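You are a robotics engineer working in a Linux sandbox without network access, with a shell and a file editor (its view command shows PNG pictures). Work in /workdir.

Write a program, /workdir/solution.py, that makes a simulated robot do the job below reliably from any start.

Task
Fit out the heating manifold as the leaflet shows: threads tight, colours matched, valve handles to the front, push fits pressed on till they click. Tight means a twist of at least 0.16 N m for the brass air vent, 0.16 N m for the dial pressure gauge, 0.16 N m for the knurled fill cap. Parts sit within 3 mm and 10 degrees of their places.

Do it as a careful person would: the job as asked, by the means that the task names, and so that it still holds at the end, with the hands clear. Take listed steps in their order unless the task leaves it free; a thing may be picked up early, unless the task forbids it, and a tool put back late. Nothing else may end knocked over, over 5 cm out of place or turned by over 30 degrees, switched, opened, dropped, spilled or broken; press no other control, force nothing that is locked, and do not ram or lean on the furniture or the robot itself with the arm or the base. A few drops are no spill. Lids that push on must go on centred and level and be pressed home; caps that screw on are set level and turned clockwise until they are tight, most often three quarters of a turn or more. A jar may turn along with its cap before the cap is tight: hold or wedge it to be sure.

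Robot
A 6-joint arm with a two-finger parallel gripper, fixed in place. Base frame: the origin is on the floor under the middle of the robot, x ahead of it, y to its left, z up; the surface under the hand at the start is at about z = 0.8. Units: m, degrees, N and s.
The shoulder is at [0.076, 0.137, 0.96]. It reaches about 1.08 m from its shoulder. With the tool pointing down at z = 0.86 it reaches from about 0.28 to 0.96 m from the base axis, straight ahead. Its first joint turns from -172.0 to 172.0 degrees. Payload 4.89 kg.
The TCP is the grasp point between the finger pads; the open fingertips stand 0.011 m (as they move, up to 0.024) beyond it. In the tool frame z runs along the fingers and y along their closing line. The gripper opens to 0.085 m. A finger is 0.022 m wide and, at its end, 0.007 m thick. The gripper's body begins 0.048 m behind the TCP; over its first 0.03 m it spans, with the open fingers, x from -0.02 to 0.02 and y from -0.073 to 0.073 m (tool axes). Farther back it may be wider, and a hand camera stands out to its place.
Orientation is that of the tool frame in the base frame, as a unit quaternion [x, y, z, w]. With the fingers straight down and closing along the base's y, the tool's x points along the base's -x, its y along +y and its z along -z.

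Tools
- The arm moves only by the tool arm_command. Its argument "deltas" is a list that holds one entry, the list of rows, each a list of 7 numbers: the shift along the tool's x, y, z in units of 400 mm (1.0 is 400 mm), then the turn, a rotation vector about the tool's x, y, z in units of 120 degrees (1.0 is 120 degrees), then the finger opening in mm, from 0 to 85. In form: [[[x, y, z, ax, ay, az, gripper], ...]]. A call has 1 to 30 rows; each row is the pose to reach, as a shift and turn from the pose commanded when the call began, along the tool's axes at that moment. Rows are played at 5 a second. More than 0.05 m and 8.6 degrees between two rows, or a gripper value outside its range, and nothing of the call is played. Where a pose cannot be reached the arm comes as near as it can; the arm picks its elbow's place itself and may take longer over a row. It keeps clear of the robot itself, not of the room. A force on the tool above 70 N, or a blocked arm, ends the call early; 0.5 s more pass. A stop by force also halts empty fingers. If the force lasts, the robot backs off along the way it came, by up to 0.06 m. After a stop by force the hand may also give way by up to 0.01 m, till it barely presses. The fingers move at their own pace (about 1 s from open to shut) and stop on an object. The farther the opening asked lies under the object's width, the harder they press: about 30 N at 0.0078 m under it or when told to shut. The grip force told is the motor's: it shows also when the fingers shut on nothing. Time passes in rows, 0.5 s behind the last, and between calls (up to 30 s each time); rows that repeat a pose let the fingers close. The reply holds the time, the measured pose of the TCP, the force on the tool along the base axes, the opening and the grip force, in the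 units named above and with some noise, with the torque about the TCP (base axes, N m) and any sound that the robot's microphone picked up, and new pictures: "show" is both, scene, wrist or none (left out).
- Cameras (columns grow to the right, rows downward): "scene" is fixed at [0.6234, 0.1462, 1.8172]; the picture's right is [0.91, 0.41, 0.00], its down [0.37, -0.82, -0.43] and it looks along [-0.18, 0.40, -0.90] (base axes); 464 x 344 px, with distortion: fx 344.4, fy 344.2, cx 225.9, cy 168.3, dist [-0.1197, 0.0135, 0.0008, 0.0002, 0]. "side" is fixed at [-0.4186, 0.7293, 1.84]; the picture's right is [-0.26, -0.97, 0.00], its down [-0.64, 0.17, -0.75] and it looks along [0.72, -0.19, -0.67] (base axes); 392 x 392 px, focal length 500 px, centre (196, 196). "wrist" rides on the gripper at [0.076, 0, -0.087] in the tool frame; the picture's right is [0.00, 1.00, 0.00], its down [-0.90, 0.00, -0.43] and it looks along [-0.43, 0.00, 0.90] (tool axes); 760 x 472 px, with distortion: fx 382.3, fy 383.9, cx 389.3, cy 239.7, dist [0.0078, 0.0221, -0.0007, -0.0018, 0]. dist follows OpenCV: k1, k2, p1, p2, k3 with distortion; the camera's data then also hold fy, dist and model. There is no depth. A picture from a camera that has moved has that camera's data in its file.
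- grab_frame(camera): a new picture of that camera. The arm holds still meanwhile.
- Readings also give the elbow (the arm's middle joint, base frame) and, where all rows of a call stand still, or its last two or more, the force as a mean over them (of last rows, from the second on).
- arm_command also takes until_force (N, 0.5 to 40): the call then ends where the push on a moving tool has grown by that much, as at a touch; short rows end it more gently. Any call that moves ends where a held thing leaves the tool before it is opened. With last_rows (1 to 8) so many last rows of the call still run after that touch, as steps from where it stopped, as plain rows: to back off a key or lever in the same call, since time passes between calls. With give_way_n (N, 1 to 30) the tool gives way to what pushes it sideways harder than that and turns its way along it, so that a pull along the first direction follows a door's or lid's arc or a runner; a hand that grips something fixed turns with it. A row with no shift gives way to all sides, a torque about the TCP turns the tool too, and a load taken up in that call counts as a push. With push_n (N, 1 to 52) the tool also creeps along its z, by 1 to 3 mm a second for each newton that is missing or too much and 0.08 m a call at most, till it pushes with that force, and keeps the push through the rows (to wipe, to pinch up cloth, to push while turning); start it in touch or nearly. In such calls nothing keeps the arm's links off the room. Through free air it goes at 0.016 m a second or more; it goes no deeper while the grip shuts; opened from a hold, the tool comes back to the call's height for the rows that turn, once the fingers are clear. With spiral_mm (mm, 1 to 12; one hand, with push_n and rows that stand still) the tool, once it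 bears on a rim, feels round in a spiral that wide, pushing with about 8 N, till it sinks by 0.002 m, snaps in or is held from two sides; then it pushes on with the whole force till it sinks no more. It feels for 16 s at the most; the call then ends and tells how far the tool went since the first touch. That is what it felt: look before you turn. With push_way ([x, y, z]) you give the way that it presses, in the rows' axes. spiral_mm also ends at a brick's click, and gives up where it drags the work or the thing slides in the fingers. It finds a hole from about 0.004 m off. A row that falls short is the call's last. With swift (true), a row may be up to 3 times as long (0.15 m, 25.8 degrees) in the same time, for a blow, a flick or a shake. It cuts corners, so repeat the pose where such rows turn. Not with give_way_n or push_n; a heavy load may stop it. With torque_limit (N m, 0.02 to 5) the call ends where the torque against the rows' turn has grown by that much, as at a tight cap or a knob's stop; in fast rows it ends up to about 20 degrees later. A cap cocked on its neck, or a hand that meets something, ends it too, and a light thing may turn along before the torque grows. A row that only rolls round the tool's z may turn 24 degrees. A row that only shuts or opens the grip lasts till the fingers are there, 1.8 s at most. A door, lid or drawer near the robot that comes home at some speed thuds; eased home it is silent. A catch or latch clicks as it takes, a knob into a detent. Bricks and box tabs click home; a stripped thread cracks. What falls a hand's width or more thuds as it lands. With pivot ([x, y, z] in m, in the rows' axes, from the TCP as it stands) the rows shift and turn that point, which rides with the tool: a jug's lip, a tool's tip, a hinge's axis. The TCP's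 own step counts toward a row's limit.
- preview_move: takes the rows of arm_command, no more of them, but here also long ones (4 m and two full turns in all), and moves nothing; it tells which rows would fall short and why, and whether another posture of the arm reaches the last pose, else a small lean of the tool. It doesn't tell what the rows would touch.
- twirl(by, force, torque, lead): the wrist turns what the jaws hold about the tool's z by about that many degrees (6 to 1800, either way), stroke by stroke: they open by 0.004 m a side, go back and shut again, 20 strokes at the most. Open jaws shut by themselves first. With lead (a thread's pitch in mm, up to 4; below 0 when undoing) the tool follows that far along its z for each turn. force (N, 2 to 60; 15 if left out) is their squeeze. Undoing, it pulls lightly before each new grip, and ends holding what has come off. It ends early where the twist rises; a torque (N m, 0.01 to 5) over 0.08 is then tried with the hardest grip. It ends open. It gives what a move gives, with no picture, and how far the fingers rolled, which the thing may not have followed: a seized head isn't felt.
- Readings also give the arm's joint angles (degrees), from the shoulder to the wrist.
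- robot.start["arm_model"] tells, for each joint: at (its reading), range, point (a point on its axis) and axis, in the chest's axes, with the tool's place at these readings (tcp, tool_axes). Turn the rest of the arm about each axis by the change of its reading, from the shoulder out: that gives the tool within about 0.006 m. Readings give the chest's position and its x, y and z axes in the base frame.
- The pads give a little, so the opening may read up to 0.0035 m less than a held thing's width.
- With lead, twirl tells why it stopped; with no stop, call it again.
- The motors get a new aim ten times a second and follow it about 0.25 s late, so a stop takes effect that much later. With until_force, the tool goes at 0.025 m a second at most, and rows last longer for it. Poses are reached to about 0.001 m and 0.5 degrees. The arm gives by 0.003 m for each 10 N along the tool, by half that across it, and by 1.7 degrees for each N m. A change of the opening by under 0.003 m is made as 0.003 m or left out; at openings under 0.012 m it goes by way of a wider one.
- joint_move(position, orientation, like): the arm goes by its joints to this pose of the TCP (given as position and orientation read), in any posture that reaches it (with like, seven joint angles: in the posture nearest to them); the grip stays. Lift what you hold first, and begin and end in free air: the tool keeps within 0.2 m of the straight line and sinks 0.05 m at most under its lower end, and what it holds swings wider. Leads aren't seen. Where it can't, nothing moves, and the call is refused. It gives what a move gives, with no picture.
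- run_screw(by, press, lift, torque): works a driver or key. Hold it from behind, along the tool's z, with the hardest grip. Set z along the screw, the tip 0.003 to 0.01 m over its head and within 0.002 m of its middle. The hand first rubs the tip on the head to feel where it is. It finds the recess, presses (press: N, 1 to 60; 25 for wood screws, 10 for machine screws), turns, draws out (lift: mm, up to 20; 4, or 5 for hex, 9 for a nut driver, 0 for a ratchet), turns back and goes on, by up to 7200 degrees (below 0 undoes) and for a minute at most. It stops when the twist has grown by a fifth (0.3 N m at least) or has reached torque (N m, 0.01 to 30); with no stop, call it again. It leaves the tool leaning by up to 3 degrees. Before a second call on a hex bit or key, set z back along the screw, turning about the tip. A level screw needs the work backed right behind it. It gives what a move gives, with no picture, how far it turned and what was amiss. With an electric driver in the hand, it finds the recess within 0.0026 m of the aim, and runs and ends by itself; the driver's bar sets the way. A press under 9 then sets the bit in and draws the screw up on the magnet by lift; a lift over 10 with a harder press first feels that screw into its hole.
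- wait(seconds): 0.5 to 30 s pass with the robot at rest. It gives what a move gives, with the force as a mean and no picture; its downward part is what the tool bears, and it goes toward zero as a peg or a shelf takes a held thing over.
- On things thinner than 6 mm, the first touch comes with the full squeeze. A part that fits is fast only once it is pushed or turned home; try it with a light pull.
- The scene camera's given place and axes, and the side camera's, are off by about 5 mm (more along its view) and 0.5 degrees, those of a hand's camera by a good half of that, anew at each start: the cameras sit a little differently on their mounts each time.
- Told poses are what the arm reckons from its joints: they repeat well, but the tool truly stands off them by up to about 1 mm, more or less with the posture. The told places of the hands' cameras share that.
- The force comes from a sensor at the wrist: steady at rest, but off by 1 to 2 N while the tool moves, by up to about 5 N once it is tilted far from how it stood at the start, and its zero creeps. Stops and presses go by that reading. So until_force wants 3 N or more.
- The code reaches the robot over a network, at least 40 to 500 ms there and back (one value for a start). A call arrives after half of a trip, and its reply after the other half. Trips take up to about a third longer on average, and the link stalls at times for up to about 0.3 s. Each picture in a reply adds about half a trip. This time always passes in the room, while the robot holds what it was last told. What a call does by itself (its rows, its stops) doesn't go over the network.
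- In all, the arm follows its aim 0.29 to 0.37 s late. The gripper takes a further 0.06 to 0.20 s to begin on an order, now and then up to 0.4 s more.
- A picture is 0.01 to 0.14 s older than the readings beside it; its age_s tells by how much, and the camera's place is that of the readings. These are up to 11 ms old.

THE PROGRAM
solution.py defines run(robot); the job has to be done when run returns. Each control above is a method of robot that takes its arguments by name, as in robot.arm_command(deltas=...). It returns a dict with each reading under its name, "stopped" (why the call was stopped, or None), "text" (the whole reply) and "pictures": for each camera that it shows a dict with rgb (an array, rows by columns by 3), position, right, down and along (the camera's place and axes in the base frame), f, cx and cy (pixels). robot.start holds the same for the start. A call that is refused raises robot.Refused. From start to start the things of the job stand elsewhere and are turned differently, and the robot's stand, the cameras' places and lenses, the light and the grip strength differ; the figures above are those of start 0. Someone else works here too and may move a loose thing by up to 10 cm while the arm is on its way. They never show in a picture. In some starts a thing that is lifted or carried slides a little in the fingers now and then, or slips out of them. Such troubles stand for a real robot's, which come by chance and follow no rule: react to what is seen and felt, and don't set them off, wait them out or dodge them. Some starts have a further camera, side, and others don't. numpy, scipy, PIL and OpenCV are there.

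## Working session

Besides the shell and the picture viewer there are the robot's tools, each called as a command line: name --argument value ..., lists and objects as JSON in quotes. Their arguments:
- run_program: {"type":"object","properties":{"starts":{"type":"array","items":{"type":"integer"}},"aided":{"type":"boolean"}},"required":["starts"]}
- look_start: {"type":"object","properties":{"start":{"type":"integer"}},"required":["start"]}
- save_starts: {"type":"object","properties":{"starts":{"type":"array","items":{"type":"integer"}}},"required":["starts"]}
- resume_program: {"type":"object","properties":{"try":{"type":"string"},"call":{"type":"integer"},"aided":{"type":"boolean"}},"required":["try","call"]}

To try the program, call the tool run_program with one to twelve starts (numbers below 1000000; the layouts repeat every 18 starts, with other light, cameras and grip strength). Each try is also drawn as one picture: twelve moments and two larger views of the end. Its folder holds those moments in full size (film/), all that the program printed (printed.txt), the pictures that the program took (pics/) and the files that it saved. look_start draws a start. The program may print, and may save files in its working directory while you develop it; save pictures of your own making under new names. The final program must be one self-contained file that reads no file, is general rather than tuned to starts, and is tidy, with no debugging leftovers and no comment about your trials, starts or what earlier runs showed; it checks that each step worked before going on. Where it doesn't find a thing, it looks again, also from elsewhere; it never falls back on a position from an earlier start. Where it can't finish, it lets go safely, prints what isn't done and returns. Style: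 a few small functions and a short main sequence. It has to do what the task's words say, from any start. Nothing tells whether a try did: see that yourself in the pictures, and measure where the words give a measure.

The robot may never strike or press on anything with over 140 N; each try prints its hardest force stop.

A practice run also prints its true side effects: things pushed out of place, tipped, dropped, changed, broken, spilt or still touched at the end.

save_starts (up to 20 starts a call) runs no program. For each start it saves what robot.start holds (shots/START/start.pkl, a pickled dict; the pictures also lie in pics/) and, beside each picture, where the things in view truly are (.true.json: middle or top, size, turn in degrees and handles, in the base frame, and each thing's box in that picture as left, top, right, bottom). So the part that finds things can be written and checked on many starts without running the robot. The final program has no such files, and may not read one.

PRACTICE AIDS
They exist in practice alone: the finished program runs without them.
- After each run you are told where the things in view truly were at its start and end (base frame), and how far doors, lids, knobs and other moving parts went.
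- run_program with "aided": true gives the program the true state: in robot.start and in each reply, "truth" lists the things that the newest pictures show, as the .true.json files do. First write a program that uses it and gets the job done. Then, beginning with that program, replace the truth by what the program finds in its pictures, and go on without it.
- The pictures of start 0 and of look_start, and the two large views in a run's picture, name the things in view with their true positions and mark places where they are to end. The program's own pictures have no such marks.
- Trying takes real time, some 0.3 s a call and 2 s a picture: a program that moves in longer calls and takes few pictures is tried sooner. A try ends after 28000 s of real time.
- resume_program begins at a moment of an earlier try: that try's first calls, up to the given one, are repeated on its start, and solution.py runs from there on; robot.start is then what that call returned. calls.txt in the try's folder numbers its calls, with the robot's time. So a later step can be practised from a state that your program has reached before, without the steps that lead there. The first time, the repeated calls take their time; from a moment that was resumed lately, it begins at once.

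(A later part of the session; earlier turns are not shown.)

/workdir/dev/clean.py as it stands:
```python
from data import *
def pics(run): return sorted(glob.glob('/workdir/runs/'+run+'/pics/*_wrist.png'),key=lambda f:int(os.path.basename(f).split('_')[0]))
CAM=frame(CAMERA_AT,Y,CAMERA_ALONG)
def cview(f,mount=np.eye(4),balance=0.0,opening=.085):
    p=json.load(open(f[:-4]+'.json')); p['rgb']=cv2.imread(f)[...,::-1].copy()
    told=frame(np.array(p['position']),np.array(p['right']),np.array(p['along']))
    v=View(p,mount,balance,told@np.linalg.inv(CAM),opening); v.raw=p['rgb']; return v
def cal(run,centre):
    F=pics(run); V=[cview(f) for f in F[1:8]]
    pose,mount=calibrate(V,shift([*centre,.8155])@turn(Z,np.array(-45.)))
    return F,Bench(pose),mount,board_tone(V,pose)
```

```bash
cd /workdir; sed -n 520,980p solution.py
```

```text
# ---------------------------------------------------------------- finding parts

RANDOM = np.random.default_rng(0)
UPRIGHT = turn(Z, np.zeros(5))


def toppled(shape):
    """The other stances that the part may rest in: lying, leaning and, if it is squat, upside down."""
    stances = np.concatenate([turn(around(16), 90), turn(around(8), 55), turn(around(6), 27), turn(X[None], 180)])
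    return stances if shape.length < 3 * shape.radius else stances[:-1]


def board_tone(views, bench):
    points = place(bench, grid(np.linspace(-0.32, 0.32, 33), np.linspace(-0.17, -0.07, 11), [BOARD]))
    pixels = [view.project(points) for view in views]
    return np.median(np.vstack([sample(view.tones, at)[sample(view.free, at) > 0]
                                for view, at in zip(views, pixels)]), 0)


def floor_under(bench, points, margin=0.0):
    """The height of the manifold's plate, the board or the table under the points."""
    x, y, _ = np.moveaxis(local(bench, points), -1, 0)
    on_plate = (abs(x) < 0.175 + margin) & (abs(y) < 0.05 + margin)
    on_board = (abs(x) < 0.33 + margin) & (abs(y + 0.035) < 0.14 + margin)
    return origin(bench)[2] + np.where(on_plate, 0, np.where(on_board, BOARD, TABLE))


def in_manifold(bench, points):
    at = local(bench, points)
    return (abs(at[..., 0]) < 0.18) & (abs(at[..., 1]) < 0.02)


def grounded(bench, shape, poses):
    """The poses, raised or lowered until the part rests on the bench."""
    skin = place(poses, shape.skin[::2])
    return shift((floor_under(bench, skin, -0.003) - skin[..., 2]).max(-1)[..., None] * Z) @ poses


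def colour_score(views, shape, poses):
    """How well the colours in the views suit the part at each pose: its own on it, and others just round it."""
    sizes = shape.patches.sum(0)
    sums = np.zeros((4,) + poses.shape[:-2] + sizes.shape)
    for index, view in enumerate(views):
        some, seen = slice(index % 2, None, 2), np.linalg.inv(view.camera) @ poses
        points, normals = place(seen, shape.skin[some]), shape.normals[some] @ np.swapaxes(seen[..., :3, :3], -1, -2)
        facing = -dot(unit(points), normals)
        front, rim = (facing > 0.25) * facing, abs(facing) < 0.25
        likeness, free = view.evidence(view.pixels(points + normals * rim[..., None] * 0.003), shape.materials[some])
        sums += np.stack([front * free * likeness, front * (0.3 + 0.7 * free),
                          rim * free * np.maximum(likeness, 0), rim * free]) @ shape.patches[some]
    on, off = sums[::2] / (sums[1::2] + 0.01 * len(views) * sizes)
    return (on - 0.6 * off) @ (sizes ** 0.5 / (sizes ** 0.5).sum())


def bare_share(views, shape, pose):
    """The share of the part's surroundings in the views that is bare board or table."""
    points, normals, bare, shown = place(pose, shape.skin), shape.normals @ pose[:3, :3].T, 0, 1
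    for view in views:
        rim = abs(dot(unit(points - origin(view.camera)), normals)) < 0.25
        likeness, free = view.evidence(view.project(points[rim] + 0.003 * normals[rim]), np.array([[0], [1]]))
        bare, shown = bare + (free * (likeness.max(0) > 0)).sum(), shown + free.sum()
    return bare / shown


def ring_contrast(views, pose):
    """How much darker a cap is at the grey ring by its foot than just above and below; it tells its ends apart."""
    outward, contrasts = around(36), [0.0]
    rings = place(pose, outward * CAP.radius + np.array([1, 3.7, 9])[:, None, None] * MM * Z)
    for view in views:
        pixels = view.project(rings)
        below, ring, above = sample(view.tones, pixels)[..., 0]
        shown = dot(unit(origin(view.camera) - rings[1]), outward @ pose[:3, :3].T) * sample(view.free, pixels[1]) > 0.2
        contrasts += np.clip(np.minimum(above, below + 0.15) - ring, -0.1, 0.3)[shown].tolist()
    return np.mean(contrasts)


def twisted(views, shape, pose):
    """A valve's pose, turned about its axis to where the long edges and the colour of its handle show best."""
    (middle, half), poses, scores = shape.handle, pose @ turn(Z, np.arange(360)), 0
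    line = middle + np.outer(np.linspace(-0.8, 0.8, 9), half[2] * Z)
    for view in views:
        sight = unit((local(poses, origin(view.camera)[None]) - line) * [1, 1, 0])
        outward = np.array([np.cross(sight, Z), np.cross(Z, sight)])
        edges = line + np.sign(outward) * (half[1] - half[0]) * Y + half[0] * outward
        shown = (dot(edges, sight) > 0) | (abs(dot(edges, outward)) > shape.radius)
        deep, inner, outer = (view.project(place(poses, edges + k * MM * outward)) for k in (-1.5, -1, 1))
        likeness, free = view.evidence(deep, shape.telling[0])
        contrast = norm((sample(view.tones, inner) - sample(view.tones, outer)) * CONTRAST)
        scores = scores + (shown * free * contrast / (contrast + 0.3) * np.maximum(likeness + 1, 0)).sum((0, -1))
    return poses[np.argmax(scores)]


def seeds(views, bench, shape, count):
    """The places on the bench where the part's telling colours stand out most."""
    flat = grid(np.arange(-0.55, 0.55, 0.004), np.arange(-0.45, 0.3, 0.004), [0]).reshape(275, -1, 3)
    found, size = [], np.sqrt(shape.radius * shape.length / 2) / 0.008
    for height in BOARD + np.array([shape.radius, shape.length * 0.6]):
        points, total, seen = place(bench, flat + height * Z), 0, 1.0
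        for view in views:
            likeness, free = view.evidence(view.project(points), np.array(shape.telling)[:, None, None])
            total, seen = total + free * np.maximum([likeness[0], likeness.max(0)], -0.5), seen + free
        means = np.where(in_manifold(bench, points), -0.5, total / seen)
        contrast = sum(cv2.GaussianBlur(mean, (0, 0), size) - cv2.GaussianBlur(mean, (0, 0), 3 * size)
                       for mean in means)
        peaks = (contrast == cv2.dilate(contrast, np.ones((7, 7)))) & (contrast > 0)
        found += zip(contrast[peaks], points[peaks])
    places = []
    for _, point in sorted(found, key=lambda peak: -peak[0]):
        if all(norm((point - other)[:2]) > 0.02 for other in places):
            places.append(point)
    return places[:count]


def guesses_near(views, bench, shape, seed, stances):
    """For each stance the part's best pose near the seed, by colour alone, best first. The best of many are varied."""
    shape, count, sway = shape.seen_at(stances[0]), 40 if shape.handle is None else 160, 0.1 * (stances is not UPRIGHT)
    scatter = RANDOM.normal(0, 0.3 * shape.length, (len(stances), count, 3)) * RANDOM.random((count, 1)) ** 0.5
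    middles = shift(seed + scatter) @ stances[:, None] @ turn(Z, RANDOM.uniform(0, 360, count))
    for spread in (1, 0.8, 0.6, 0.4, 0.3, 0.2, 0):
        poses = grounded(bench, shape, middles @ shift(-shape.middle))
        scores = colour_score(views, shape, poses) - 5 * in_manifold(bench, place(poses, shape.skin[::8])).mean(-1)
        best = np.take_along_axis(poses, np.argsort(-scores)[:, :2, None, None], 1)
        changes = RANDOM.normal(0, spread, (len(stances), 2, 10, 6)) * [0.005, 0.005, 0.005, sway, sway, 0.6]
        changes[:, :, 0] = 0
        middles = (best[:, :, None] @ shift(shape.middle) @ step(changes)).reshape(len(stances), -1, 4, 4)
    scores = scores.max(1)
    return scores.max(), best[np.argsort(-scores)[:6], 0]


def settle(views, shape, guesses, reaches=(4, 3, 2, 2)):
    """Fits the part's outline to the views from each guess. Returns the best fit's quality and pose."""
    spread, results = [0.005, 0.005, 0.005, 0.15, 0.15, 0 if shape.handle is None else 0.3], []
    for guess in guesses:
        model = shape.seen_at(guess)
        pose, _, support = fit(views, model.outline, guess, guess @ shift(shape.middle), spread, reaches)
        quality = support + 0.3 * colour_score(views, model, pose) + 0.5 * bare_share(views, model, pose)
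        results.append((quality + (1.5 * ring_contrast(views, pose) if shape is CAP else 0), pose))
    quality, pose = max(results, key=lambda result: result[0])
    return quality, pose if shape.handle is None else twisted(views, shape, pose)


def best_views(views, point, count=6):
    """The views that show the point from nearest by and with the most of what lies round it."""
    def worth(view):
        shown = sample(view.free, view.project(point + 0.025 * around(8))).mean()
        return shown ** 2 / norm(origin(view.camera) - point)

    return sorted((view for view in views if sample(view.free, view.project(point))), key=worth)[::-1][:count]


def middle_of(shape, pose):
    return origin(pose @ shift(shape.middle))


def swung(shape, pose, turns):
    """The pose after these turns about the part's middle."""
    return pose @ shift(shape.middle) @ turns @ shift(-shape.middle)


# ---------------------------------------------------------------- what stands in the way

class DepthMap:
    """Depths from two views, in a camera at the first one whose rows run along the line between them."""
    FOCAL, SIZE = 380.0, np.array([800, 500])

    def __init__(self, first, second):
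        base = origin(second.camera) - origin(first.camera)
        along = axis(first.camera) + axis(second.camera)
        self.camera = frame(origin(first.camera), base, along - unit(base) * dot(along, unit(base)))
        rays = np.dstack([*(np.indices(self.SIZE[::-1])[::-1] - self.SIZE[::-1, None, None][::-1] / 2) / self.FOCAL,
                          np.ones(self.SIZE[::-1])]) @ self.camera[:3, :3].T
        pixels = [view.project(origin(view.camera) + rays) for view in (first, second)]
        nearest = 16 * int(self.FOCAL * norm(base) / 0.16 / 16 + 1)
        left, right = (np.pad(sample(view.rgb, at), ((0, 0), (nearest, 0), (0, 0)))
                       for view, at in zip((first, second), pixels))
        matcher = cv2.StereoSGBM_create(0, nearest, 5, P1=300, P2=2400, disp12MaxDiff=1, preFilterCap=31,
                                        uniquenessRatio=12, speckleWindowSize=30, speckleRange=1)
        disparity = matcher.compute(left, right)[:, nearest:] / 16
        self.depth = self.FOCAL * norm(base) / np.maximum(disparity, 1)
        points = origin(self.camera) + rays * self.depth[..., None]
        good = (disparity > 8) & (sample(first.free, pixels[0]) * sample(second.free, second.project(points)) > 0)
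        self.depth, self.points = np.float32(self.depth * good), thinned(points[good], 0.003)

    def compare(self, points):
        """Which points this map confirms, and which it sees through."""
        seen = local(self.camera, points)
        pixels = np.round(seen[:, :2] / np.maximum(seen[:, 2:], 0.01) * self.FOCAL + self.SIZE / 2)
        depth = sample(self.depth, pixels)
        return abs(depth - seen[:, 2]) < 0.02 * seen[:, 2] ** 2, depth - seen[:, 2] > 0.03 * seen[:, 2] ** 2


def thinned(points, cell):
    return points[np.unique(np.int64(points // cell) @ [1 << 24, 1 << 12, 1], return_index=True)[1]]


def point_cloud(views, bench):
    """Points on whatever stands on the bench, as far as several pairs of views agree on them."""
    def raised(some):
        return some[(some[:, 2] > floor_under(bench, some, 0.005) + 0.007) & (norm(some - origin(bench)) < 0.75)]

    maps = [DepthMap(a, b) for a, b in zip(views, views[1:]) if 0.03 < norm(origin(a.camera) - origin(b.camera)) < 0.2]
    points = thinned(np.vstack([raised(depths.points) for depths in maps]), 0.003)
    confirmed, refuted = sum(np.int32(depths.compare(points)) for depths in maps)
    low = points[:, 2] < floor_under(bench, points) + 0.02
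    return points[confirmed >= 2 + low * (1 + 2 * refuted) + ~low * refuted // 3]


class Room:
    """What the arm must keep clear of: the bench top and a cloud of points on the things that stand on it."""

    def __init__(self, bench, points):
        self.bench, self.fine, self.coarse = bench, cKDTree(points), cKDTree(thinned(points, 0.01))

    def gaps(self, centres, radii):
        """How far each set of balls stays from the things (up to 0.03), and from the bench top."""
        things, radii = 0.03, 1.12 * radii
        for tree, some in ((self.fine, radii < 0.015), (self.coarse, radii >= 0.015)):
            distances = tree.query(centres[..., some, :], distance_upper_bound=radii[some].max() + 0.03)[0]
            things = np.minimum(things, (distances - radii[some]).min(-1))
        return things, (centres[..., 2] - radii - floor_under(self.bench, centres, 0.004)).min(-1)


# ---------------------------------------------------------------- moving

CAMERA_AT, CAMERA_ALONG = np.array([0.076, 0, -0.087]), unit(np.array([-0.43, 0, 0.90]))
NO_BALLS = np.zeros((0, 4))


class Route(NamedTuple):
    way: np.ndarray
    gaps: np.ndarray
    risks: np.ndarray

    def cost(self):
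        return len(self.way) + self.risks.sum()


class Arm:
    """The robot's calls, in terms of poses."""

    def __init__(self, robot):
        self.robot, self.reply = robot, robot.start
        self.base = np.add(robot.start["chest position"], robot.start["arm_model"]["point"][0])
        self.opening = min(self.width, 85 * MM)
        self.mount, self.balance = np.eye(4), 0.0
        self.held, self.load, self.heard = None, NO_BALLS, ""

    @property
    def pose(self):
        pose = shift(self.reply["position"])
        pose[:3, :3] = Rotation.from_quat(self.reply["orientation"]).as_matrix()
        return pose

    @property
    def joints(self):
        return np.delete(self.reply["joint angles"], 2)

    @property
    def width(self):
        return self.reply["gripper_width"]

    def carry(self, shape, held):
        """Notes the pose of the part in the hand, in the tool's frame; None if the hand is empty."""
        self.held, self.load = held, NO_BALLS
        if held is not None:
            centres = place(held, np.outer(np.linspace(0.2, 0.85, 4), shape.length * Z))
            self.load = np.c_[centres, np.full(4, shape.radius)]

    def rows(self, steps, **options):
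        """Plays shifts and turns, given in the tool's axes."""
        scale = np.repeat([1 / 0.4, 3 / (2 * np.pi)], 3)
        rows = [[*(six * scale).tolist(), round(float(self.opening) / MM, 2)] for six in steps]
        return self.note(self.robot.arm_command(deltas=[rows], **options))

    def note(self, reply):
        self.reply, self.heard = reply, self.heard + str(reply.get("heard", ""))
        return reply

    def hold(self, count=2, **options):
        return self.rows(np.zeros((count, 6)), **options)

    def grip(self, opening):
        if opening != self.opening:
            self.opening = opening
            self.hold(2)

    def twirl(self, **options):
        self.note(self.robot.twirl(**options))
        self.opening = min(self.width, 85 * MM)
        return self.reply

    def follow(self, poses, **options):
        """Goes through the poses; tells whether it came to the end of them."""
        for first in range(0, len(poses), 30):
            if self.rows([step_between(self.pose, pose) for pose in poses[first:first + 30]], **options)["stopped"]:
                return False
        return True

    def move(self, goal, pace=0.02, **options):
        """Goes straight to the goal, so many metres a row."""
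        way = step_between(self.pose, goal)
        count = int(max(norm(way[:3]) / pace, norm(way[3:]) / np.radians(6))) + 1
        return self.follow(self.pose @ step(np.outer(np.arange(1, count + 1) / count, way)), **options)

    def look(self):
        return View(self.hold(1, show="wrist")["pictures"]["wrist"], self.mount, self.balance, self.pose, self.width)

    def gaps(self, room, joints, opening=None):
        balls = hand_balls(self.width if opening is None else opening)
        return room.gaps(*arm_balls(self.base, joints, np.vstack([balls, self.load])))

    def withdrawn(self, joints, back, height, inward):
        """The joints after drawing back along the tool, then up to a height and toward the base, as reach allows."""
        pose = links_at(self.base, joints)[3] @ shift(-back * Z)
        outward = unit((origin(pose) - self.base) * [1, 1, 0])
        moves = max(height - pose[2, 3], 0) * Z - np.outer(inward + np.arange(0, 0.3, 0.02), outward)
        return next((one for one in joints_for(self.base, shift(moves) @ pose) if np.isfinite(one[0])), joints)

    def ways(self, start, end, level):
        """Ways from joints to joints as lists of stops, from the straight one to long detours."""
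        yield [start, end]
        for back, inward in ((0, 0), (0, 0.14), (0.1, 0), (0.1, 0.14)):
            for height in level + np.arange(0.1, 0.41, 0.06):
                out, home = ([joints, self.withdrawn(joints, back, 0, 0), self.withdrawn(joints, back, height, 0),
                              self.withdrawn(joints, back, height, inward)] for joints in (start, end))
                yield out + home[::-1]

    def spaced(self, stops, paces):
        """Joint angles from stop to stop, so many metres apart along the tool's way as paces say."""
        fine = np.vstack([np.linspace(a, b, max(600 // len(stops), 8)) for a, b in zip(stops, stops[1:])])
        poses = links_at(self.base, fine)[3]
        turns = Rotation.from_matrix((np.linalg.inv(poses[:-1]) @ poses[1:])[:, :3, :3]).magnitude()
        lengths = np.maximum(norm(np.diff(origin(poses), axis=0)), turns * 0.32)
        paces = np.interp(np.linspace(0, 1, len(lengths)), np.linspace(0, 1, len(paces)), paces)
        effort = np.r_[0, np.cumsum(lengths / paces)]
        marks = np.linspace(0, effort[-1], int(effort[-1]) + 2)
        return np.stack([np.interp(marks, effort, angles) for angles in fine.T], -1)

    def rated(self, room, stops):
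        """The way through the stops, with its gaps to the things in the room and the risk that it runs at each step."""
        way = self.spaced(stops, [0.015])
        gaps = np.minimum(*self.gaps(room, way))
        along = 0.015 * np.minimum(np.arange(len(way)), np.arange(len(way))[::-1])
        wanted = np.minimum(0.025, min(gaps[0], gaps[-1]) + 0.25 * along)
        return Route(way, gaps, 3e5 * np.maximum(wanted - gaps, 0) ** 2)

    def route(self, room, end):
        """The best of several ways over and round the things in the room, bent aside where it still comes near them."""
        routes = []
        for stops in self.ways(self.joints, end, origin(room.bench)[2]):
            routes.append(self.rated(room, stops))
            if routes[-1].risks.sum() < 1:
                break
        best = min(routes, key=Route.cost)
        for _ in range(300):
            if best.risks.sum() < 10:
                break
            last, width = len(best.way) - 1, RANDOM.integers(2, 10)
            middle = RANDOM.choice(last + 1, p=best.risks / best.risks.sum())
            bump = np.interp(range(last + 1), [max(middle - width, 0), middle, min(middle + width, last)], [0, 1, 0])
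            bent = best.way + np.outer(bump, RANDOM.normal(0, 0.4 * width, 6) * [0.4, 0.5, 0.8, 1, 1, 1.5])
            bent[1:-1] = bent[1:-1].clip(*JOINT_LIMITS)
            best = min(best, self.rated(room, bent), key=Route.cost)
        return best

    def travel(self, room, goal):
        """Goes to the goal by a clear way, slowly near things."""
        end = joints_for(self.base, goal)
        if np.isnan(end[0]):
            raise Trouble("a pose is out of reach")
        way, gaps, _ = self.route(room, end)
        if self.held is None and gaps.min() < min(gaps[0], gaps[-1], 0) - 3 * MM:
            raise Trouble("there is no clear way")
        options = {"until_force": 8} if gaps.min() < 2 * MM else {}
        if not self.follow(links_at(self.base, self.spaced(way, np.clip(gaps * 1.5, 0.012, 0.04))[1:])[3], **options):
            raise Trouble("the arm was stopped on its way")
        if norm(step_between(self.pose, goal) * np.repeat([1, 0.1], 3)) > 0.008:
            raise Trouble("the arm did not get to its goal")

    def visit(self, room, target, distance, yaw=0, lean=0, opening=85 * MM):
        """Takes a picture of the target, from nearer the base or farther away if the place asked for is no good."""
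        wish = (shift(target - origin(room.bench)) @ room.bench @ turn(Z, yaw) @ DOWN @ turn(Y, lean))
        across = unit(np.cross(target - self.base, Z))
        tips, extras = grid(np.arange(0, 46, 5), np.arange(0, 0.21, 0.04)).T
        poses = (shift(target) @ turn(across, tips) @ shift(-target) @ wish
                 @ shift(-CAMERA_AT - np.outer(distance + extras, CAMERA_ALONG)))
        joints = joints_for(self.base, poses)
        for index in np.argsort(tips + 400 * extras):
            if np.isfinite(joints[index, 0]) and min(self.gaps(room, joints[index], 85 * MM)) > 0.02:
                self.travel(room, poses[index])
                self.grip(opening)
                return [self.look()]
        return []


# ---------------------------------------------------------------- choosing a grasp

AZIMUTHS = turn(Z, np.arange(0, 360, 15))
SPARE, SQUEEZE = 9 * MM, 10 * MM  # how much wider than a part the fingers open, and how much narrower they shut
APPROACH, LIFT, HOVER = 0.06, 0.045, 0.03


def grasps_on(shape, offset=0.0):
    """Tool poses in the part's frame, by kind of hold and by azimuth from offset on, and how poor a hold each gives."""
    tip, line = tip_length(2 * shape.radius), np.arange(*shape.hold, MM)
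    heights = np.arange(line[-1] + 0.003, line[0] - 0.004, -0.004)
    leans, heights, bites = grid(np.arange(-135, 136, 15), heights, np.array([0.35, 0.65]) * shape.radius).T
    holds = shift(np.outer(heights, Z)) @ frame(0 * X, X, -Z) @ turn(Y, leans) @ shift(np.outer(bites - tip, Z))
    x, _, z = np.moveaxis(local(holds, np.outer(line, Z)), -1, 0)
    on_pads = (abs(x) < 0.011) & (z < tip) & (z > tip - 0.037)
    contact = np.maximum(on_pads.sum(-1), 1)
    lever = abs(on_pads @ line / contact - shape.length / 2)
    costs = (15 + 300 * lever) / contact + abs(leans) / 45 + (leans != 0) * 0.005 / bites
    grasps = turn(Z, offset) @ AZIMUTHS @ holds[contact > 6, None]
    x, y, z = np.moveaxis(local(grasps, shape.skin), -1, 0)
    in_the_way = ((abs(x) < 0.014) & (z < tip + 1.5 * MM) & (abs(y) > shape.radius + MM)) | (z < -0.035)
    return grasps, np.where(in_the_way.any(-1), np.inf, costs[contact > 6, None])


def lifted(shape, pose, tool):
    """Where the tool takes a part first: up off its peg if it stands, else back the way the fingers came."""
    if abs(axis(pose)[2]) > 0.9:
        return shift((LIFT + shape.sunk) * Z) @ tool
    return shift(0.005 * Z) @ tool @ shift(-APPROACH * Z)


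def path_costs(arm, room, paths, opening, wanted=True):
    """How risky each path of tool poses is; infinite where it is out of reach, blocked or not wanted."""
    joints = joints_for(arm.base, paths)
    possible, risk = np.isfinite(joints).all((-1, -2)) & wanted, np.zeros(paths.shape[:-3])
    for index in range(paths.shape[-3]):
        if possible.any():
            things, floor = arm.gaps(room, joints[possible][:, index], opening)
            risk[possible] = np.maximum(risk[possible], 8 * np.exp(-things / 0.003) + 2 * np.exp(-floor / 0.002))
            possible[possible] = (things > -1.5 * MM) & (floor > 0.5 * MM)
    stretch = np.exp((JOINT_LIMITS[0] - joints) / 10) + np.exp((joints - JOINT_LIMITS[1]) / 10)
    return np.where(possible, risk + stretch.max(-2).sum(-1), np.inf)


def pick_costs(arm, room, shape, pose, grasps, costs):
    """The costs of the grasps, with the risk of reaching in and lifting the part from this pose."""
    tools = (pose @ grasps)[..., None, :, :]
    paths = np.concatenate([tools @ shift(np.outer([0, 0.2, 0.5, 1], -APPROACH * Z)), lifted(shape, pose, tools)], -3)
    return costs + path_costs(arm, room, paths, 2 * shape.radius + SPARE, np.isfinite(costs))


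def place_costs(arm, room, shape, pose, grasps, rise, wanted):
    """The risk of setting the part down at this pose from so high above it."""
    paths = shift(np.outer([0, 0.5, 1], rise * Z)) @ (pose @ grasps)[..., None, :, :]
    return path_costs(arm, room, paths, 2 * shape.radius + SPARE, wanted)


def best_transfer(arm, room, shape, grasps, picks, goal, rise, spin):
    """The cost, the grasp and the goal of the best way to take a part to a goal, turned about its axis if spin."""
    if not spin:
        costs = picks + place_costs(arm, room, shape, goal, grasps, rise, np.isfinite(picks))
        best = np.unravel_index(np.argmin(costs), costs.shape)
        return costs[best], grasps[best], goal
    places = place_costs(arm, room, shape, goal, grasps, rise, np.isfinite(picks).any(1)[:, None])
    places += angle(axis(goal @ grasps, 0), -axis(room.bench, 1)) / 300
```

```bash
cd /workdir; sed -n 980,1475p solution.py
```

```text
    places += angle(axis(goal @ grasps, 0), -axis(room.bench, 1)) / 300
    costs = picks[:, :, None] + places[:, None]
    hold, taken, put = np.unravel_index(np.argmin(costs), costs.shape)
    return costs[hold, taken, put], grasps[hold, taken], goal @ AZIMUTHS[put] @ np.linalg.inv(AZIMUTHS[taken])


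# ---------------------------------------------------------------- taking stock

TABLE_HEIGHT = 0.8
CALIBRATION_ANGLES = [(0, 0), (0, -25), (55, 0), (110, 10), (0, 20), (-55, 0), (-110, 10)]  # yaw, lean
INSPECTION_ANGLES = [[(-50, 0), (50, 0)], [(115, -10), (0, -20), (-115, -10)]]
SURVEY_STOPS = np.array([-47, -38, -29, -17, -7, 6, 15, 27, 37, 45]) / 100  # uneven, as the ports repeat evenly
SURVEY_ROWS = [(-0.1, 0, 0.46, 14), (0.03, 0.06, 0.47, -14), (0.1, 0.15, 0.4, 0),  # y, z, range, lean
               (-0.22, 0, 0.36, 8), (0.1, 0, 0.4, 28)]


class Bench:
    """What is known of the workplace: the manifold's pose, the parts, and points on everything else."""

    def __init__(self, pose):
        self.pose, self.parts, self.clutter = pose, leaflet(), np.zeros((0, 3))
        self.touched, self.doubted, self.surveys = [], [], 0

    def at(self, x, y, z=0.0):
        return origin(self.pose @ shift([x, y, z]))

    def port(self, part, height):
        """The part's pose over its port with its foot at this height and its handle to the front."""
        return self.pose @ shift([PORTS[part.port], 0, height]) @ turn(Z, -90)

    def placed(self, without=None):
        return [part for part in self.parts if part.pose is not None and part is not without]

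    def room(self, without=None):
        skins = [place(part.pose, part.shape.skin) for part in self.placed(without)]
        return Room(self.pose, np.vstack([self.clutter, *self.touched, place(self.pose, manifold_skin()), *skins]))

    def in_parts(self, points, margin, without=None):
        inside = np.zeros(len(points), bool)
        for part in self.placed(without):
            inside |= part.shape.contains(local(part.pose, points), margin)
        return inside

    def note_clutter(self, points):
        """Keeps the points that are not on the manifold, on a part or stray by one. Tall things get a margin."""
        x, y, z = abs(local(self.pose, points).T)
        clutter = ((x > 0.175) | (y > 0.035)) & ~self.in_parts(points, 0.008)
        near = clutter & self.in_parts(points, 0.02)
        clutter[near] = cKDTree(points[clutter]).query_ball_point(points[near], 0.01, return_length=True) > 25
        tall = thinned(points[clutter & (z > 0.12) & ((x > 0.2) | (y > 0.08))], 0.01)
        self.clutter = np.vstack([points[clutter], *(tall + 0.01 * side for side in [*around(4), -2 * Z])])

    def doubts(self, shape, pose):
        """How often a closer look has not shown such a part at this place."""
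        return sum(norm(middle_of(shape, pose) - spot) < 0.012 for sought, spot in self.doubted if sought is shape)

    def ranked(self, shape, fits):
        """The fits that are neither another part nor the same thing again, best first; doubted ones count less."""
        kept = []
        for quality, pose in sorted(((quality - 0.2 * self.doubts(shape, pose), pose) for quality, pose in fits),
                                    key=lambda result: -result[0]):
            if (self.in_parts(place(pose, shape.skin), 2 * MM).mean() < 0.3
                    and all(norm(middle_of(shape, pose) - middle_of(shape, other)) > 0.02 for _, other in kept)):
                kept.append((quality, pose))
        return kept


def measure_manifold(arm, rough):
    """Looks at the manifold from several sides, which gives its exact pose and calibrates the hand camera."""
    bench = Bench(rough)
    views = [view for yaw, lean in CALIBRATION_ANGLES
             for view in arm.visit(bench.room(), bench.at(0, -0.02, 0.03), 0.33, yaw, lean)]
    bench.pose, arm.mount = calibrate(views, rough)
    arm.balance = board_tone(views, bench.pose)
    return bench


def find_manifold(arm):
    """Spots and measures the manifold, swinging the arm aside for new pictures if need be."""
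    first = arm.joints
    for swing in (0, 30, -30, 60, -60):
        if swing:
            arm.follow(links_at(arm.base, arm.spaced([arm.joints, first + [swing, 0, 0, 0, 0, 0]], [0.03]))[3])
            arm.hold(show="both")
        score, rough = max((spot_manifold(View(picture), TABLE_HEIGHT - TABLE)
                            for picture in arm.reply["pictures"].values()), key=lambda found: found[0])
        try:
            if score > 0.6:
                return measure_manifold(arm, rough)
        except Trouble as trouble:
            print(f"manifold: {trouble}")
    raise Trouble("the manifold was not found")


def search(views, bench, shape, count, hints):
    """Poses of parts of this shape, best first: sought where hinted, upright and toppled, until enough are sure."""
    def too_few():
        return sum(quality > shape.sure + 0.1 for quality, _ in bench.ranked(shape, fits)) < count

    hinted = [(best_views(views, middle_of(shape, pose)), pose) for pose in hints]
    fits = [settle(near, shape, [pose]) for near, pose in hinted if len(near) > 1]
    if too_few():
        spots = [(best_views(views, seed), seed) for seed in seeds(views, bench.pose, shape, 12)]
        spots = [(near, seed) for near, seed in spots if len(near) > 1]
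        fits += [settle(near, shape, guesses_near(near, bench.pose, shape, seed, UPRIGHT)[1]) for near, seed in spots]
    if too_few():
        rest = [(*guesses_near(near, bench.pose, shape, seed, toppled(shape)), near) for near, seed in spots]
        fits += [settle(near, shape, guesses) for _, guesses, near in sorted(rest, key=lambda one: -one[0])[:7]]
    return [pose for quality, pose in bench.ranked(shape, fits) if quality > shape.sure - 0.25]


def survey(arm, bench):
    """Looks over the bench, from elsewhere and more widely each time, for the loose parts and for all else."""
    room, views, stops = bench.room(), [], SURVEY_STOPS + RANDOM.uniform(-0.02, 0.02)
    for y, z, distance, lean in SURVEY_ROWS[:3 + bench.surveys // 2]:
        views += [view for x in stops for view in arm.visit(room, bench.at(x, y, z), distance, 0, lean, opening=0)]
        stops = stops[::-1]
    points, loose = point_cloud(views, bench.pose), {part: part.pose for part in bench.parts if not part.in_port}
    for part in loose:
        part.pose = None
    for shape in dict.fromkeys(part.shape for part in loose):
        alike = [part for part in loose if part.shape is shape]
        hints = [loose[part] for part in alike if loose[part] is not None]
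        for part, pose in zip(alike, search(views, bench, shape, len(alike), hints)):
            part.pose = pose
    bench.note_clutter(points)
    bench.surveys += 1


def straightened(shape, pose):
    """The pose, set quite upright or quite upside down if it nearly is."""
    top, up = pose @ shift(shape.hold[1] * Z), np.sign(axis(pose)[2]) * Z
    return frame(origin(top), axis(top, 0), up) @ shift(-shape.hold[1] * Z) if angle(axis(pose), up) < 8 else pose


def measure(views, bench, shape, guess):
    """The quality and pose of the best fit near the guess. A valve's ends look alike, so it keeps its direction."""
    middle, stances = middle_of(shape, guess), np.array([shift(-origin(guess)) @ guess] * 3)
    guesses = [guesses_near(views, bench.pose, shape, middle, some)[1] for some in (stances, toppled(shape))]
    quality, pose = settle(views, shape, [guess, *np.concatenate(guesses)])
    if quality < shape.sure:  # in deep shade the colours mislead, so go by the outline alone
        stances = np.concatenate([UPRIGHT] + 3 * [toppled(shape)])
        guesses = shift(RANDOM.normal(middle, 0.003, (len(stances), 3))) @ stances @ shift(-shape.middle)
        pose = settle(views, shape, [pose, *grounded(bench.pose, shape, guesses)], (9, 7, 5, 4, 3, 2, 2))[1]
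    ends = turn(X, np.array([0, 180] if shape.handle is None else [180 * (dot(axis(pose), axis(guess)) < -0.5)]))
    if shape.sunk:  # a tail's band is off its middle
        ends = np.concatenate([ends, ends @ shift(-0.01 * Z)])
    pose = settle(views, shape, swung(shape, pose, ends))[1]
    return settle(views, shape, [settle(views, shape, [pose, *swung(shape, pose, turn(around(4), 12))])[1]])


def inspect(arm, bench, part):
    """Measures a loose part from near by, from more sides unless it clearly stands upright. Returns the views.

    A part whose colours show poorly, as in the hand's shadow, is believed if its outline fits the better.
    """
    if part.pose is None:
        raise Trouble("it was not found")
    shape, middle, views, quality = part.shape, middle_of(part.shape, part.pose), [], 0
    for angles in INSPECTION_ANGLES:
        views += [view for yaw, lean in angles for view in arm.visit(bench.room(), middle, 0.2, yaw, lean)]
        views = best_views(views, middle)
        if len(views) > 1:
            quality, part.pose = measure(views, bench, shape, part.pose)
            if quality < 0.5 * shape.sure or (quality > shape.sure + 0.1 and angle(axis(part.pose), Z) < 4):
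                break
    support = fit(views, shape.outline, part.pose, part.pose, np.zeros(6), [2])[2] if views else 0
    if (quality * max(1, support / 0.26) < shape.sure
            or bench.in_parts(place(part.pose, shape.skin), 2 * MM, part).mean() > 0.3):
        bench.doubted.append((shape, middle))
        part.pose = None
        raise Trouble("it is not where it was seen")
    part.hidden &= norm(middle_of(shape, part.pose) - middle) < 0.002
    part.pose, part.quality = straightened(shape, part.pose), quality
    return views


# ---------------------------------------------------------------- carrying a part

def rests(arm, bench, part):
    """Poses for the part on a free spot of the board's front strip: turned about, upright or, if upside down, lying.

    With each comes whether it may be turned about its own axis, and a cost if it would stand on a narrow foot.
    """
    shape, yaws = part.shape, turn(Z, np.arange(0, 360, 45))
    spots = place(bench.pose, grid(np.arange(-0.28, 0.29, 0.01), np.arange(-0.135, -0.105, 0.01), [BOARD]))
    gaps = bench.room(part).fine.query(spots + 0.02 * Z)[0]
    spot = spots[np.argmax(np.minimum(gaps, 0.075) - 0.1 * abs(norm(spots - arm.base) - 0.55))]
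    stances = [(yaw @ shift(-middle_of(shape, part.pose)) @ part.pose, False) for yaw in yaws] + [(np.eye(4), True)]
    if axis(part.pose)[2] < -0.5:
        stances += [(yaw @ turn(Y, -90) @ shift(-shape.middle), shape.handle is None) for yaw in yaws]
    wobble = 30 * (shape.profile[:3, 1].max() < 0.01)
    return [(shift(spot - place(stance, shape.skin)[:, 2].min() * Z) @ stance, spin, wobble * (axis(stance)[2] > 0.9))
            for stance, spin in stances]


def transfers(arm, bench, part, grasps, costs):
    """Ways to take the part over its port, or else to a free spot from where that can be done.

    Each is given by its cost, the grasp, the goal and whether the goal is the port.
    """
    def to_port(picks):
        return best_transfer(arm, room, shape, grasps, picks, bench.port(part, part.ready),
                             part.entry - part.ready + HOVER, shape.handle is None)

    shape, room = part.shape, bench.room(part)
    picks = pick_costs(arm, room, shape, part.pose, grasps, costs)
    direct, grasp, goal = to_port(picks)
    yield direct, grasp, goal, True
    for rest, spin, unsteady in rests(arm, bench, part) if direct > 9 and np.isfinite(picks).any() else []:
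        first, grasp, goal = best_transfer(arm, room, shape, grasps, picks, rest, HOVER, spin)
        if np.isfinite(first):
            second = min(to_port(pick_costs(arm, room, shape, goal, grasps, costs))[0], 40)
            if second < direct - 2:
                yield first + unsteady + second / 2 + 1, grasp, goal, False


def plan(arm, bench, part):
    """The best way to take the part on; grasps from in-between sides are tried as long as there is no good one."""
    best = (np.inf,)
    for offset, good in ((0, 12), (7.5, 25), (3.75, 25), (11.25, np.inf)):
        best = min(best, *transfers(arm, bench, part, *grasps_on(part.shape, offset)), key=lambda option: option[0])
        if best[0] < good:
            return best[1:]
    part.pose = None
    raise Trouble("there is no way to take it")


def last_look(arm, part, views):
    """Checks that the part is still there, unless it has turned out to be hidden from here, and refines its pose."""
    shape, view, middle = part.shape, arm.look(), middle_of(part.shape, part.pose)
    quality, pose = settle([view], shape, [part.pose])
    aside = norm(np.cross(middle_of(shape, pose) - middle, unit(middle - origin(view.camera))))
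    missed, excused = quality < 0.55 * part.quality or aside > 0.004, part.hidden
    part.hidden = missed and not excused
    if part.hidden:
        raise Trouble("it is hidden or has moved")
    if not missed:
        part.pose = straightened(shape, settle(views + [view], shape, [part.pose], (2, 2))[1])


def close_on(arm, bench, part, tool):
    """Goes in along the fingers to this pose and grips the part."""
    width, back = 2 * part.shape.radius, tool @ shift(-APPROACH * Z)
    arm.move(tool, 0.004, until_force=4)
    if norm(origin(arm.pose) - origin(tool)) > 0.003:
        tips = grid([-0.008, 0, 0.008], np.array([-1, 1]) * (arm.width / 2 + 0.004), [tip_length(arm.width) + MM])
        bench.touched.append(place(arm.pose, tips))
        arm.move(back)
        raise Trouble("the fingers met something on their way in")
    arm.grip(width - SQUEEZE)
    if abs(arm.width + 1.5 * MM - width) > 0.004:
        arm.grip(width + SPARE)
        arm.move(back)
        raise Trouble("the fingers did not get hold of it")


def pick(arm, bench, part, views, grasp):
    arm.grip(2 * part.shape.radius + SPARE)
    arm.travel(bench.room(), part.pose @ grasp @ shift(-APPROACH * Z))
    last_look(arm, part, views)
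    tool = part.pose @ grasp
    close_on(arm, bench, part, tool)
    arm.carry(part.shape, np.linalg.inv(grasp @ step(step_between(tool, arm.pose) * [1, 0, 1, 0, 1, 0])))
    arm.move(lifted(part.shape, part.pose, tool), 0.008)
    check_grip(arm, part)


def gripping(arm, part):
    return arm.held is not None and arm.width > 2 * part.shape.radius - 0.006


def check_grip(arm, part):
    if not gripping(arm, part):
        raise Trouble("it slipped out of the fingers")


def check_hold(arm, part):
    """Looks at the part in the hand, where it may have slid."""
    shape, view = part.shape, arm.look()
    check_grip(arm, part)
    pose, tips = arm.pose @ arm.held, origin(arm.pose @ shift(0.015 * Z))
    gripped = origin(pose) + axis(pose) * np.clip(dot(tips - origin(pose), axis(pose)), *shape.hold)
    pivot, fits = frame(gripped, np.cross(axis(arm.pose, 1), axis(pose)), axis(pose)), []
    for slide in np.arange(0, 0.021, 0.002):
        fitted, _, support = fit([view], shape.whole.outline, shift(-slide * Z) @ pose, pivot,
                                 [0.001, 0.0005, 0.002, 0.01, 0.04, 0], [5, 3, 2, 2])
        fits.append((support - 5 * slide, fitted))
    arm.carry(shape, np.linalg.inv(arm.pose) @ max(fits, key=lambda result: result[0])[1])


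def let_go(arm, part):
    part.pose = arm.pose @ arm.held
    arm.carry(part.shape, None)
    arm.grip(2 * part.shape.radius + SPARE)
    arm.move(shift(HOVER * Z) @ arm.pose, 0.01)


def lay_down(arm, bench, part, goal):
    arm.travel(bench.room(part), shift(HOVER * Z) @ goal @ np.linalg.inv(arm.held))
    check_hold(arm, part)
    arm.move(shift(-0.008 * Z) @ goal @ np.linalg.inv(arm.held), 0.002, until_force=4)
    let_go(arm, part)


def set_in(arm, bench, part, goal):
    """Lowers the part into its port; pushes lightly if it binds, and feels for the way in if it stays on the rim.

    If it has slid in the fingers, its height does not tell whether it is in, so that has to be felt.
    """
    def tool_at(height):
        return shift((height - part.ready) * Z) @ goal @ np.linalg.inv(arm.held)

    def left():
        check_grip(arm, part)
        return (origin(arm.pose @ arm.held) - origin(goal))[2]

    depth, taken, arm.heard = part.entry - part.ready, origin(arm.held), ""
    arm.travel(bench.room(part), tool_at(part.entry + HOVER))
    for _ in range(2):
        check_hold(arm, part)
        arm.move(tool_at(part.entry + 0.006), 0.01)
        arm.move(tool_at(part.ready - 0.008), 0.002, until_force=5)
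        push, before, felt = {"push_n": 8, "push_way": (-Z @ arm.pose[:3, :3]).tolist()}, np.inf, False
        while 1.5 * MM < left() < before - MM:
            before = left()
            arm.hold(6, **push)
        slid = part.threaded and norm(origin(arm.held) - taken) > depth / 2
        if left() > depth / 2 or slid:
            felt = "sank" in str(arm.hold(spiral_mm=4, **push)["stopped"]) and part.threaded
        if (left() < 0.8 * depth if felt else left() < depth / 2 and not slid) or "snap" in arm.heard:
            part.in_port = True
            return let_go(arm, part)
        arm.move(tool_at(part.entry + HOVER), 0.01)
    raise Trouble("it does not go into its port")


def free_hand(arm, bench, part):
    """After trouble: puts down a part that is still in the hand, or notes that it fell, maybe into its port."""
    arm.hold(5)
    if gripping(arm, part):
        room, grasp = bench.room(part), np.linalg.inv(arm.held)[None]
        goal = min(rests(arm, bench, part),
                   key=lambda rest: rest[2] + place_costs(arm, room, part.shape, rest[0], grasp, HOVER, True)[0])[0]
        try:
            lay_down(arm, bench, part, goal)
        except (Trouble, arm.robot.Refused):
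            if gripping(arm, part):
                arm.move(shift(-0.4 * Z) @ arm.pose, 0.005, until_force=4)
    if arm.held is not None:
        let_go(arm, part)
        port = bench.port(part, part.ready)
        part.pose = port if norm((origin(part.pose) - origin(port))[:2]) < 0.01 else None


# ---------------------------------------------------------------- fastening

TWIST = 0.22  # N m; 0.16 counts as tight
PITCH = 1.3  # mm


def screw_tight(arm, bench, part):
    """Turns the part from above until the twist has risen; undoes it if that comes too soon for a thread run home."""
    shape, room, rolled = part.shape, bench.room(part), 0
    top = bench.port(part, part.ready + max(shape.hold[0] + 0.005, shape.hold[1] - 0.016))
    tools = top @ AZIMUTHS @ frame(tip_length(2 * shape.radius) * Z, X, -Z)
    strokes = tools[:, None] @ turn(Z, np.arange(0, 121, 30))
    tool = tools[np.argmin(path_costs(arm, room, strokes, 2 * shape.radius + 0.014))]
    arm.travel(bench.room(), shift(HOVER * Z) @ tool)
    arm.grip(2 * shape.radius + SPARE)
    arm.move(tool, 0.004, until_force=4)
    while norm(origin(arm.pose) - origin(tool)) < 0.012 and rolled < 2500 and not part.fast:
        reply = arm.twirl(by=720, force=15, torque=TWIST, lead=PITCH)
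        rolled += reply["fingers rolled"]
        part.fast = "twist" in str(reply["stopped"]) and rolled > 500
        if reply["stopped"] and not part.fast:
            arm.twirl(by=-min(rolled + 360, 1800), force=30, lead=-PITCH)
            arm.grip(2 * shape.radius + SPARE)
            break
    arm.move(shift(HOVER * Z) @ arm.pose, 0.01)
    if not part.fast:
        raise Trouble("its thread did not run home")


def press_home(arm, bench, part):
    """Presses on the part's top with shut fingers until it clicks."""
    top = bench.port(part, part.ready + part.shape.length)
    tools = top @ AZIMUTHS @ frame(0 * X, X, -Z) @ turn(X, np.array([[0], [-8], [8]])) @ shift(-tip_length(0) * Z)
    costs = path_costs(arm, bench.room(part), shift(np.outer([0, 0.02], Z)) @ tools[..., None, :, :], 0)
    costs += np.array([[0], [1], [1]]) + angle(axis(tools, 0), axis(arm.pose, 0)) / 200
    tool = tools[np.unravel_index(np.argmin(costs), costs.shape)]
    arm.travel(bench.room(), shift(0.025 * Z) @ tool)
    arm.grip(0)
    for force in (28, 38):
        arm.move(shift(-0.03 * Z) @ tool, 0.003, until_force=force)
        arm.move(shift(0.02 * Z) @ tool, 0.01)
        part.fast = "snap" in arm.heard
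        if part.fast:
            return
    if part.shape.handle is not None:  # only one end of a valve takes the port, so it must be upside down
        part.pose = swung(part.shape, part.pose, turn(X, 180))
    raise Trouble("it did not click")


def set_straight(arm, bench, part, pose):
    """Grips a part that sits askew at this pose, and moves it to where it belongs."""
    goal, opening, (grasps, costs) = bench.port(part, part.seat), 2 * part.shape.radius + SPARE, grasps_on(part.shape)
    paths = np.array([pose, goal])[:, None] @ grasps[:, :, None, None] @ shift(np.outer([0, 0.3, 1], -APPROACH * Z))
    paths = paths.reshape(*costs.shape, -1, 4, 4)
    costs = costs + path_costs(arm, bench.room(part), paths, opening, np.isfinite(costs))
    if np.isfinite(costs.min()):
        grasp = grasps[np.unravel_index(np.argmin(costs), costs.shape)]
        arm.grip(opening)
        arm.travel(bench.room(), pose @ grasp @ shift(-APPROACH * Z))
        close_on(arm, bench, part, pose @ grasp)
        arm.move(goal @ grasp, 0.001)
        arm.grip(opening)
        arm.move(goal @ grasp @ shift(-APPROACH * Z), 0.01)


def verify(arm, bench, part):
    """Looks whether the part sits in its place, and measures the manifold anew as it shifts a little in its cradle."""
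    shape, yaw = part.shape, RANDOM.uniform(25, 45)
    part.pose, part.done = bench.port(part, part.seat), False
    middle = middle_of(shape, part.pose)
    views = [view for side in (yaw, -yaw) for view in arm.visit(bench.room(), middle, 0.24, side, -15)]
    if not views:
        raise Trouble("it could not be looked at")
    bench.pose = fit(views, manifold_outline, bench.pose, bench.pose, [MM, MM, 0.2 * MM, 0, 0, 0.003], [3, 2, 2])[0]
    goal = bench.port(part, part.seat)
    quality, pose = settle(views, shape, [goal, bench.port(part, part.ready)], (6, 4, 3, 2, 2))
    if quality < shape.sure:
        quality, pose = settle(views, shape, [pose, *shift(3 * MM * around(6)) @ goal], (6, 4, 3, 2, 2))
    error = step_between(goal @ shift(shape.middle), pose @ shift(shape.middle))
    if quality < 0.6 * shape.sure or abs(error[2]) > 5 * MM or norm(error[3:5]) > np.radians(8):
        raise Trouble("it is not seen in its place")
    if norm(error[:2]) > 2.2 * MM or abs(error[5]) > np.radians(5):
        if not part.threaded:
            set_straight(arm, bench, part, goal @ step(error * [1, 1, 0, 0, 0, 1]))
        raise Trouble("it sat askew")
    part.done = True


# ---------------------------------------------------------------- the job

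GOES = 14


def fetch(arm, bench, part):
    """Brings the part into its port, or to a spot from where that can be done."""
    if part.pose is None:
        survey(arm, bench)
    views = inspect(arm, bench, part)
    grasp, goal, to_port = plan(arm, bench, part)
    pick(arm, bench, part, views, grasp)
    (set_in if to_port else lay_down)(arm, bench, part, goal)


def fasten(arm, bench, part):
    """Screws or presses the part home. If that fails, it counts as loose again."""
    try:
        (screw_tight if part.threaded else press_home)(arm, bench, part)
    finally:
        part.in_port = part.fast


def install(arm, bench, part, below):
    """Takes the part from wherever it is to being seen fast in its place, in several goes if need be."""
    for _ in range(GOES):
        try:
            if not part.in_port:
                fetch(arm, bench, part)
            if part.in_port and not part.fast:
                fasten(arm, bench, part)
            if part.fast:
                for fitted in below[:1] + [part]:  # the valve may have turned under the part
                    verify(arm, bench, fitted)
                return
        except (Trouble, arm.robot.Refused) as trouble:
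            print(f"{part.name}: {trouble}")
            free_hand(arm, bench, part)


def run(robot):
    arm = Arm(robot)
    try:
        bench = find_manifold(arm)
    except (Trouble, robot.Refused) as trouble:
        return print(f"Nothing is done: {trouble}")
    for index, part in enumerate(bench.parts):
        below = [other for other in bench.parts[:index] if other.port == part.port]
        if all(other.fast for other in below):
            install(arm, bench, part, below)
    arm.move(shift(0.05 * Z) @ arm.pose)
    left = [part.name for part in bench.parts if not part.done]
    print("Not done: " + ", ".join(left) if left else "The manifold is fitted out.")
```

```bash
cd /workdir; ls runs/020_start139 | head; cat runs/020_start139/printed.txt; sed -n 385,445p runs/020_start139/calls.txt | cut -c1-260; cat dev/t39.py | head -60
```

```text
calls.txt
film
film.png
pics
printed.txt
solution.py
air vent: the fingers met something on their way in
air vent: it slipped out of the fingers
yellow valve: it did not click
yellow valve: it is not where it was seen
yellow valve: it is not where it was seen
yellow valve: it was not found
yellow valve: it was not found
yellow valve: it was not found
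yellow valve: it was not found
yellow valve: it was not found
yellow valve: it was not found
yellow valve: it was not found
yellow valve: it was not found
yellow valve: it was not found
yellow valve: it was not found
yellow valve: it was not found
Not done: yellow valve, yellow tail, cap on the yellow tail
385 1316.7 s arm_command
386 1318.9 s arm_command
387 1320.3 s arm_command
388 1322.2 s arm_command
389 1323.6 s arm_command
390 1325.9 s arm_command
391 1327.2 s arm_command
392 1329.2 s arm_command
393 1330.5 s arm_command
394 1332.5 s arm_command
395 1333.7 s arm_command
396 1335.6 s arm_command
397 1336.9 s arm_command
398 1338.8 s arm_command
399 1340.2 s arm_command
400 1342.3 s arm_command
401 1343.6 s arm_command
402 1346.2 s arm_command
403 1348.5 s arm_command
404 1350.5 s arm_command
405 1351.8 s arm_command
406 1354.0 s arm_command
407 1355.3 s arm_command
408 1357.2 s arm_command
409 1358.6 s arm_command
410 1360.8 s arm_command
411 1362.0 s arm_command
412 1364.0 s arm_command
413 1365.3 s arm_command
414 1367.5 s arm_command
415 1368.8 s arm_command
416 1370.8 s arm_command
417 1372.1 s arm_command
418 1374.1 s arm_command
419 1375.4 s arm_command
420 1377.4 s arm_command
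421 1378.7 s arm_command
422 1380.5 s arm_command
423 1381.7 s arm_command
424 1383.5 s arm_command
425 1384.8 s arm_command
426 1386.9 s arm_command
427 1388.3 s arm_command
428 1390.3 s arm_command
429 1391.6 s arm_command
430 1393.8 s arm_command
431 1395.1 s arm_command
432 1397.1 s arm_command
433 1398.5 s arm_command
434 1400.4 s arm_command
435 1401.7 s arm_command
436 1403.7 s arm_command
437 1405.1 s arm_command
438 1407.1 s arm_command
439 1408.5 s arm_command
440 1411.2 s arm_command
441 1412.5 s arm_command
442 1414.4 s arm_command
443 1415.8 s arm_command
444 1417.8 s arm_command
445 1419.2 s arm_command
from clean import *
F,B,mount,bal=cal('020_start139',(.562,.563))
c=B.at(PORTS[3],0,.09); ims=[]
for i in range(108,140):
    v=cview(F[i],mount,bal); r=c-origin(v.camera); 
    print(i,os.path.basename(F[i])[:-10],np.int32(local(B.pose,origin(v.tool)[None])[0]*1e3),'ang %.0f'%angle(r,axis(v.camera)),end=' | ')
for i in (120,121,122,123,124,125,126,132,133,134):
    im=cv2.resize(cv2.imread(F[i]),(304,189),interpolation=cv2.INTER_AREA)[::-1,::-1].copy(); cv2.putText(im,str(i),(3,15),0,.5,(0,255,0)); ims.append(im)
tile(ims,4)
```

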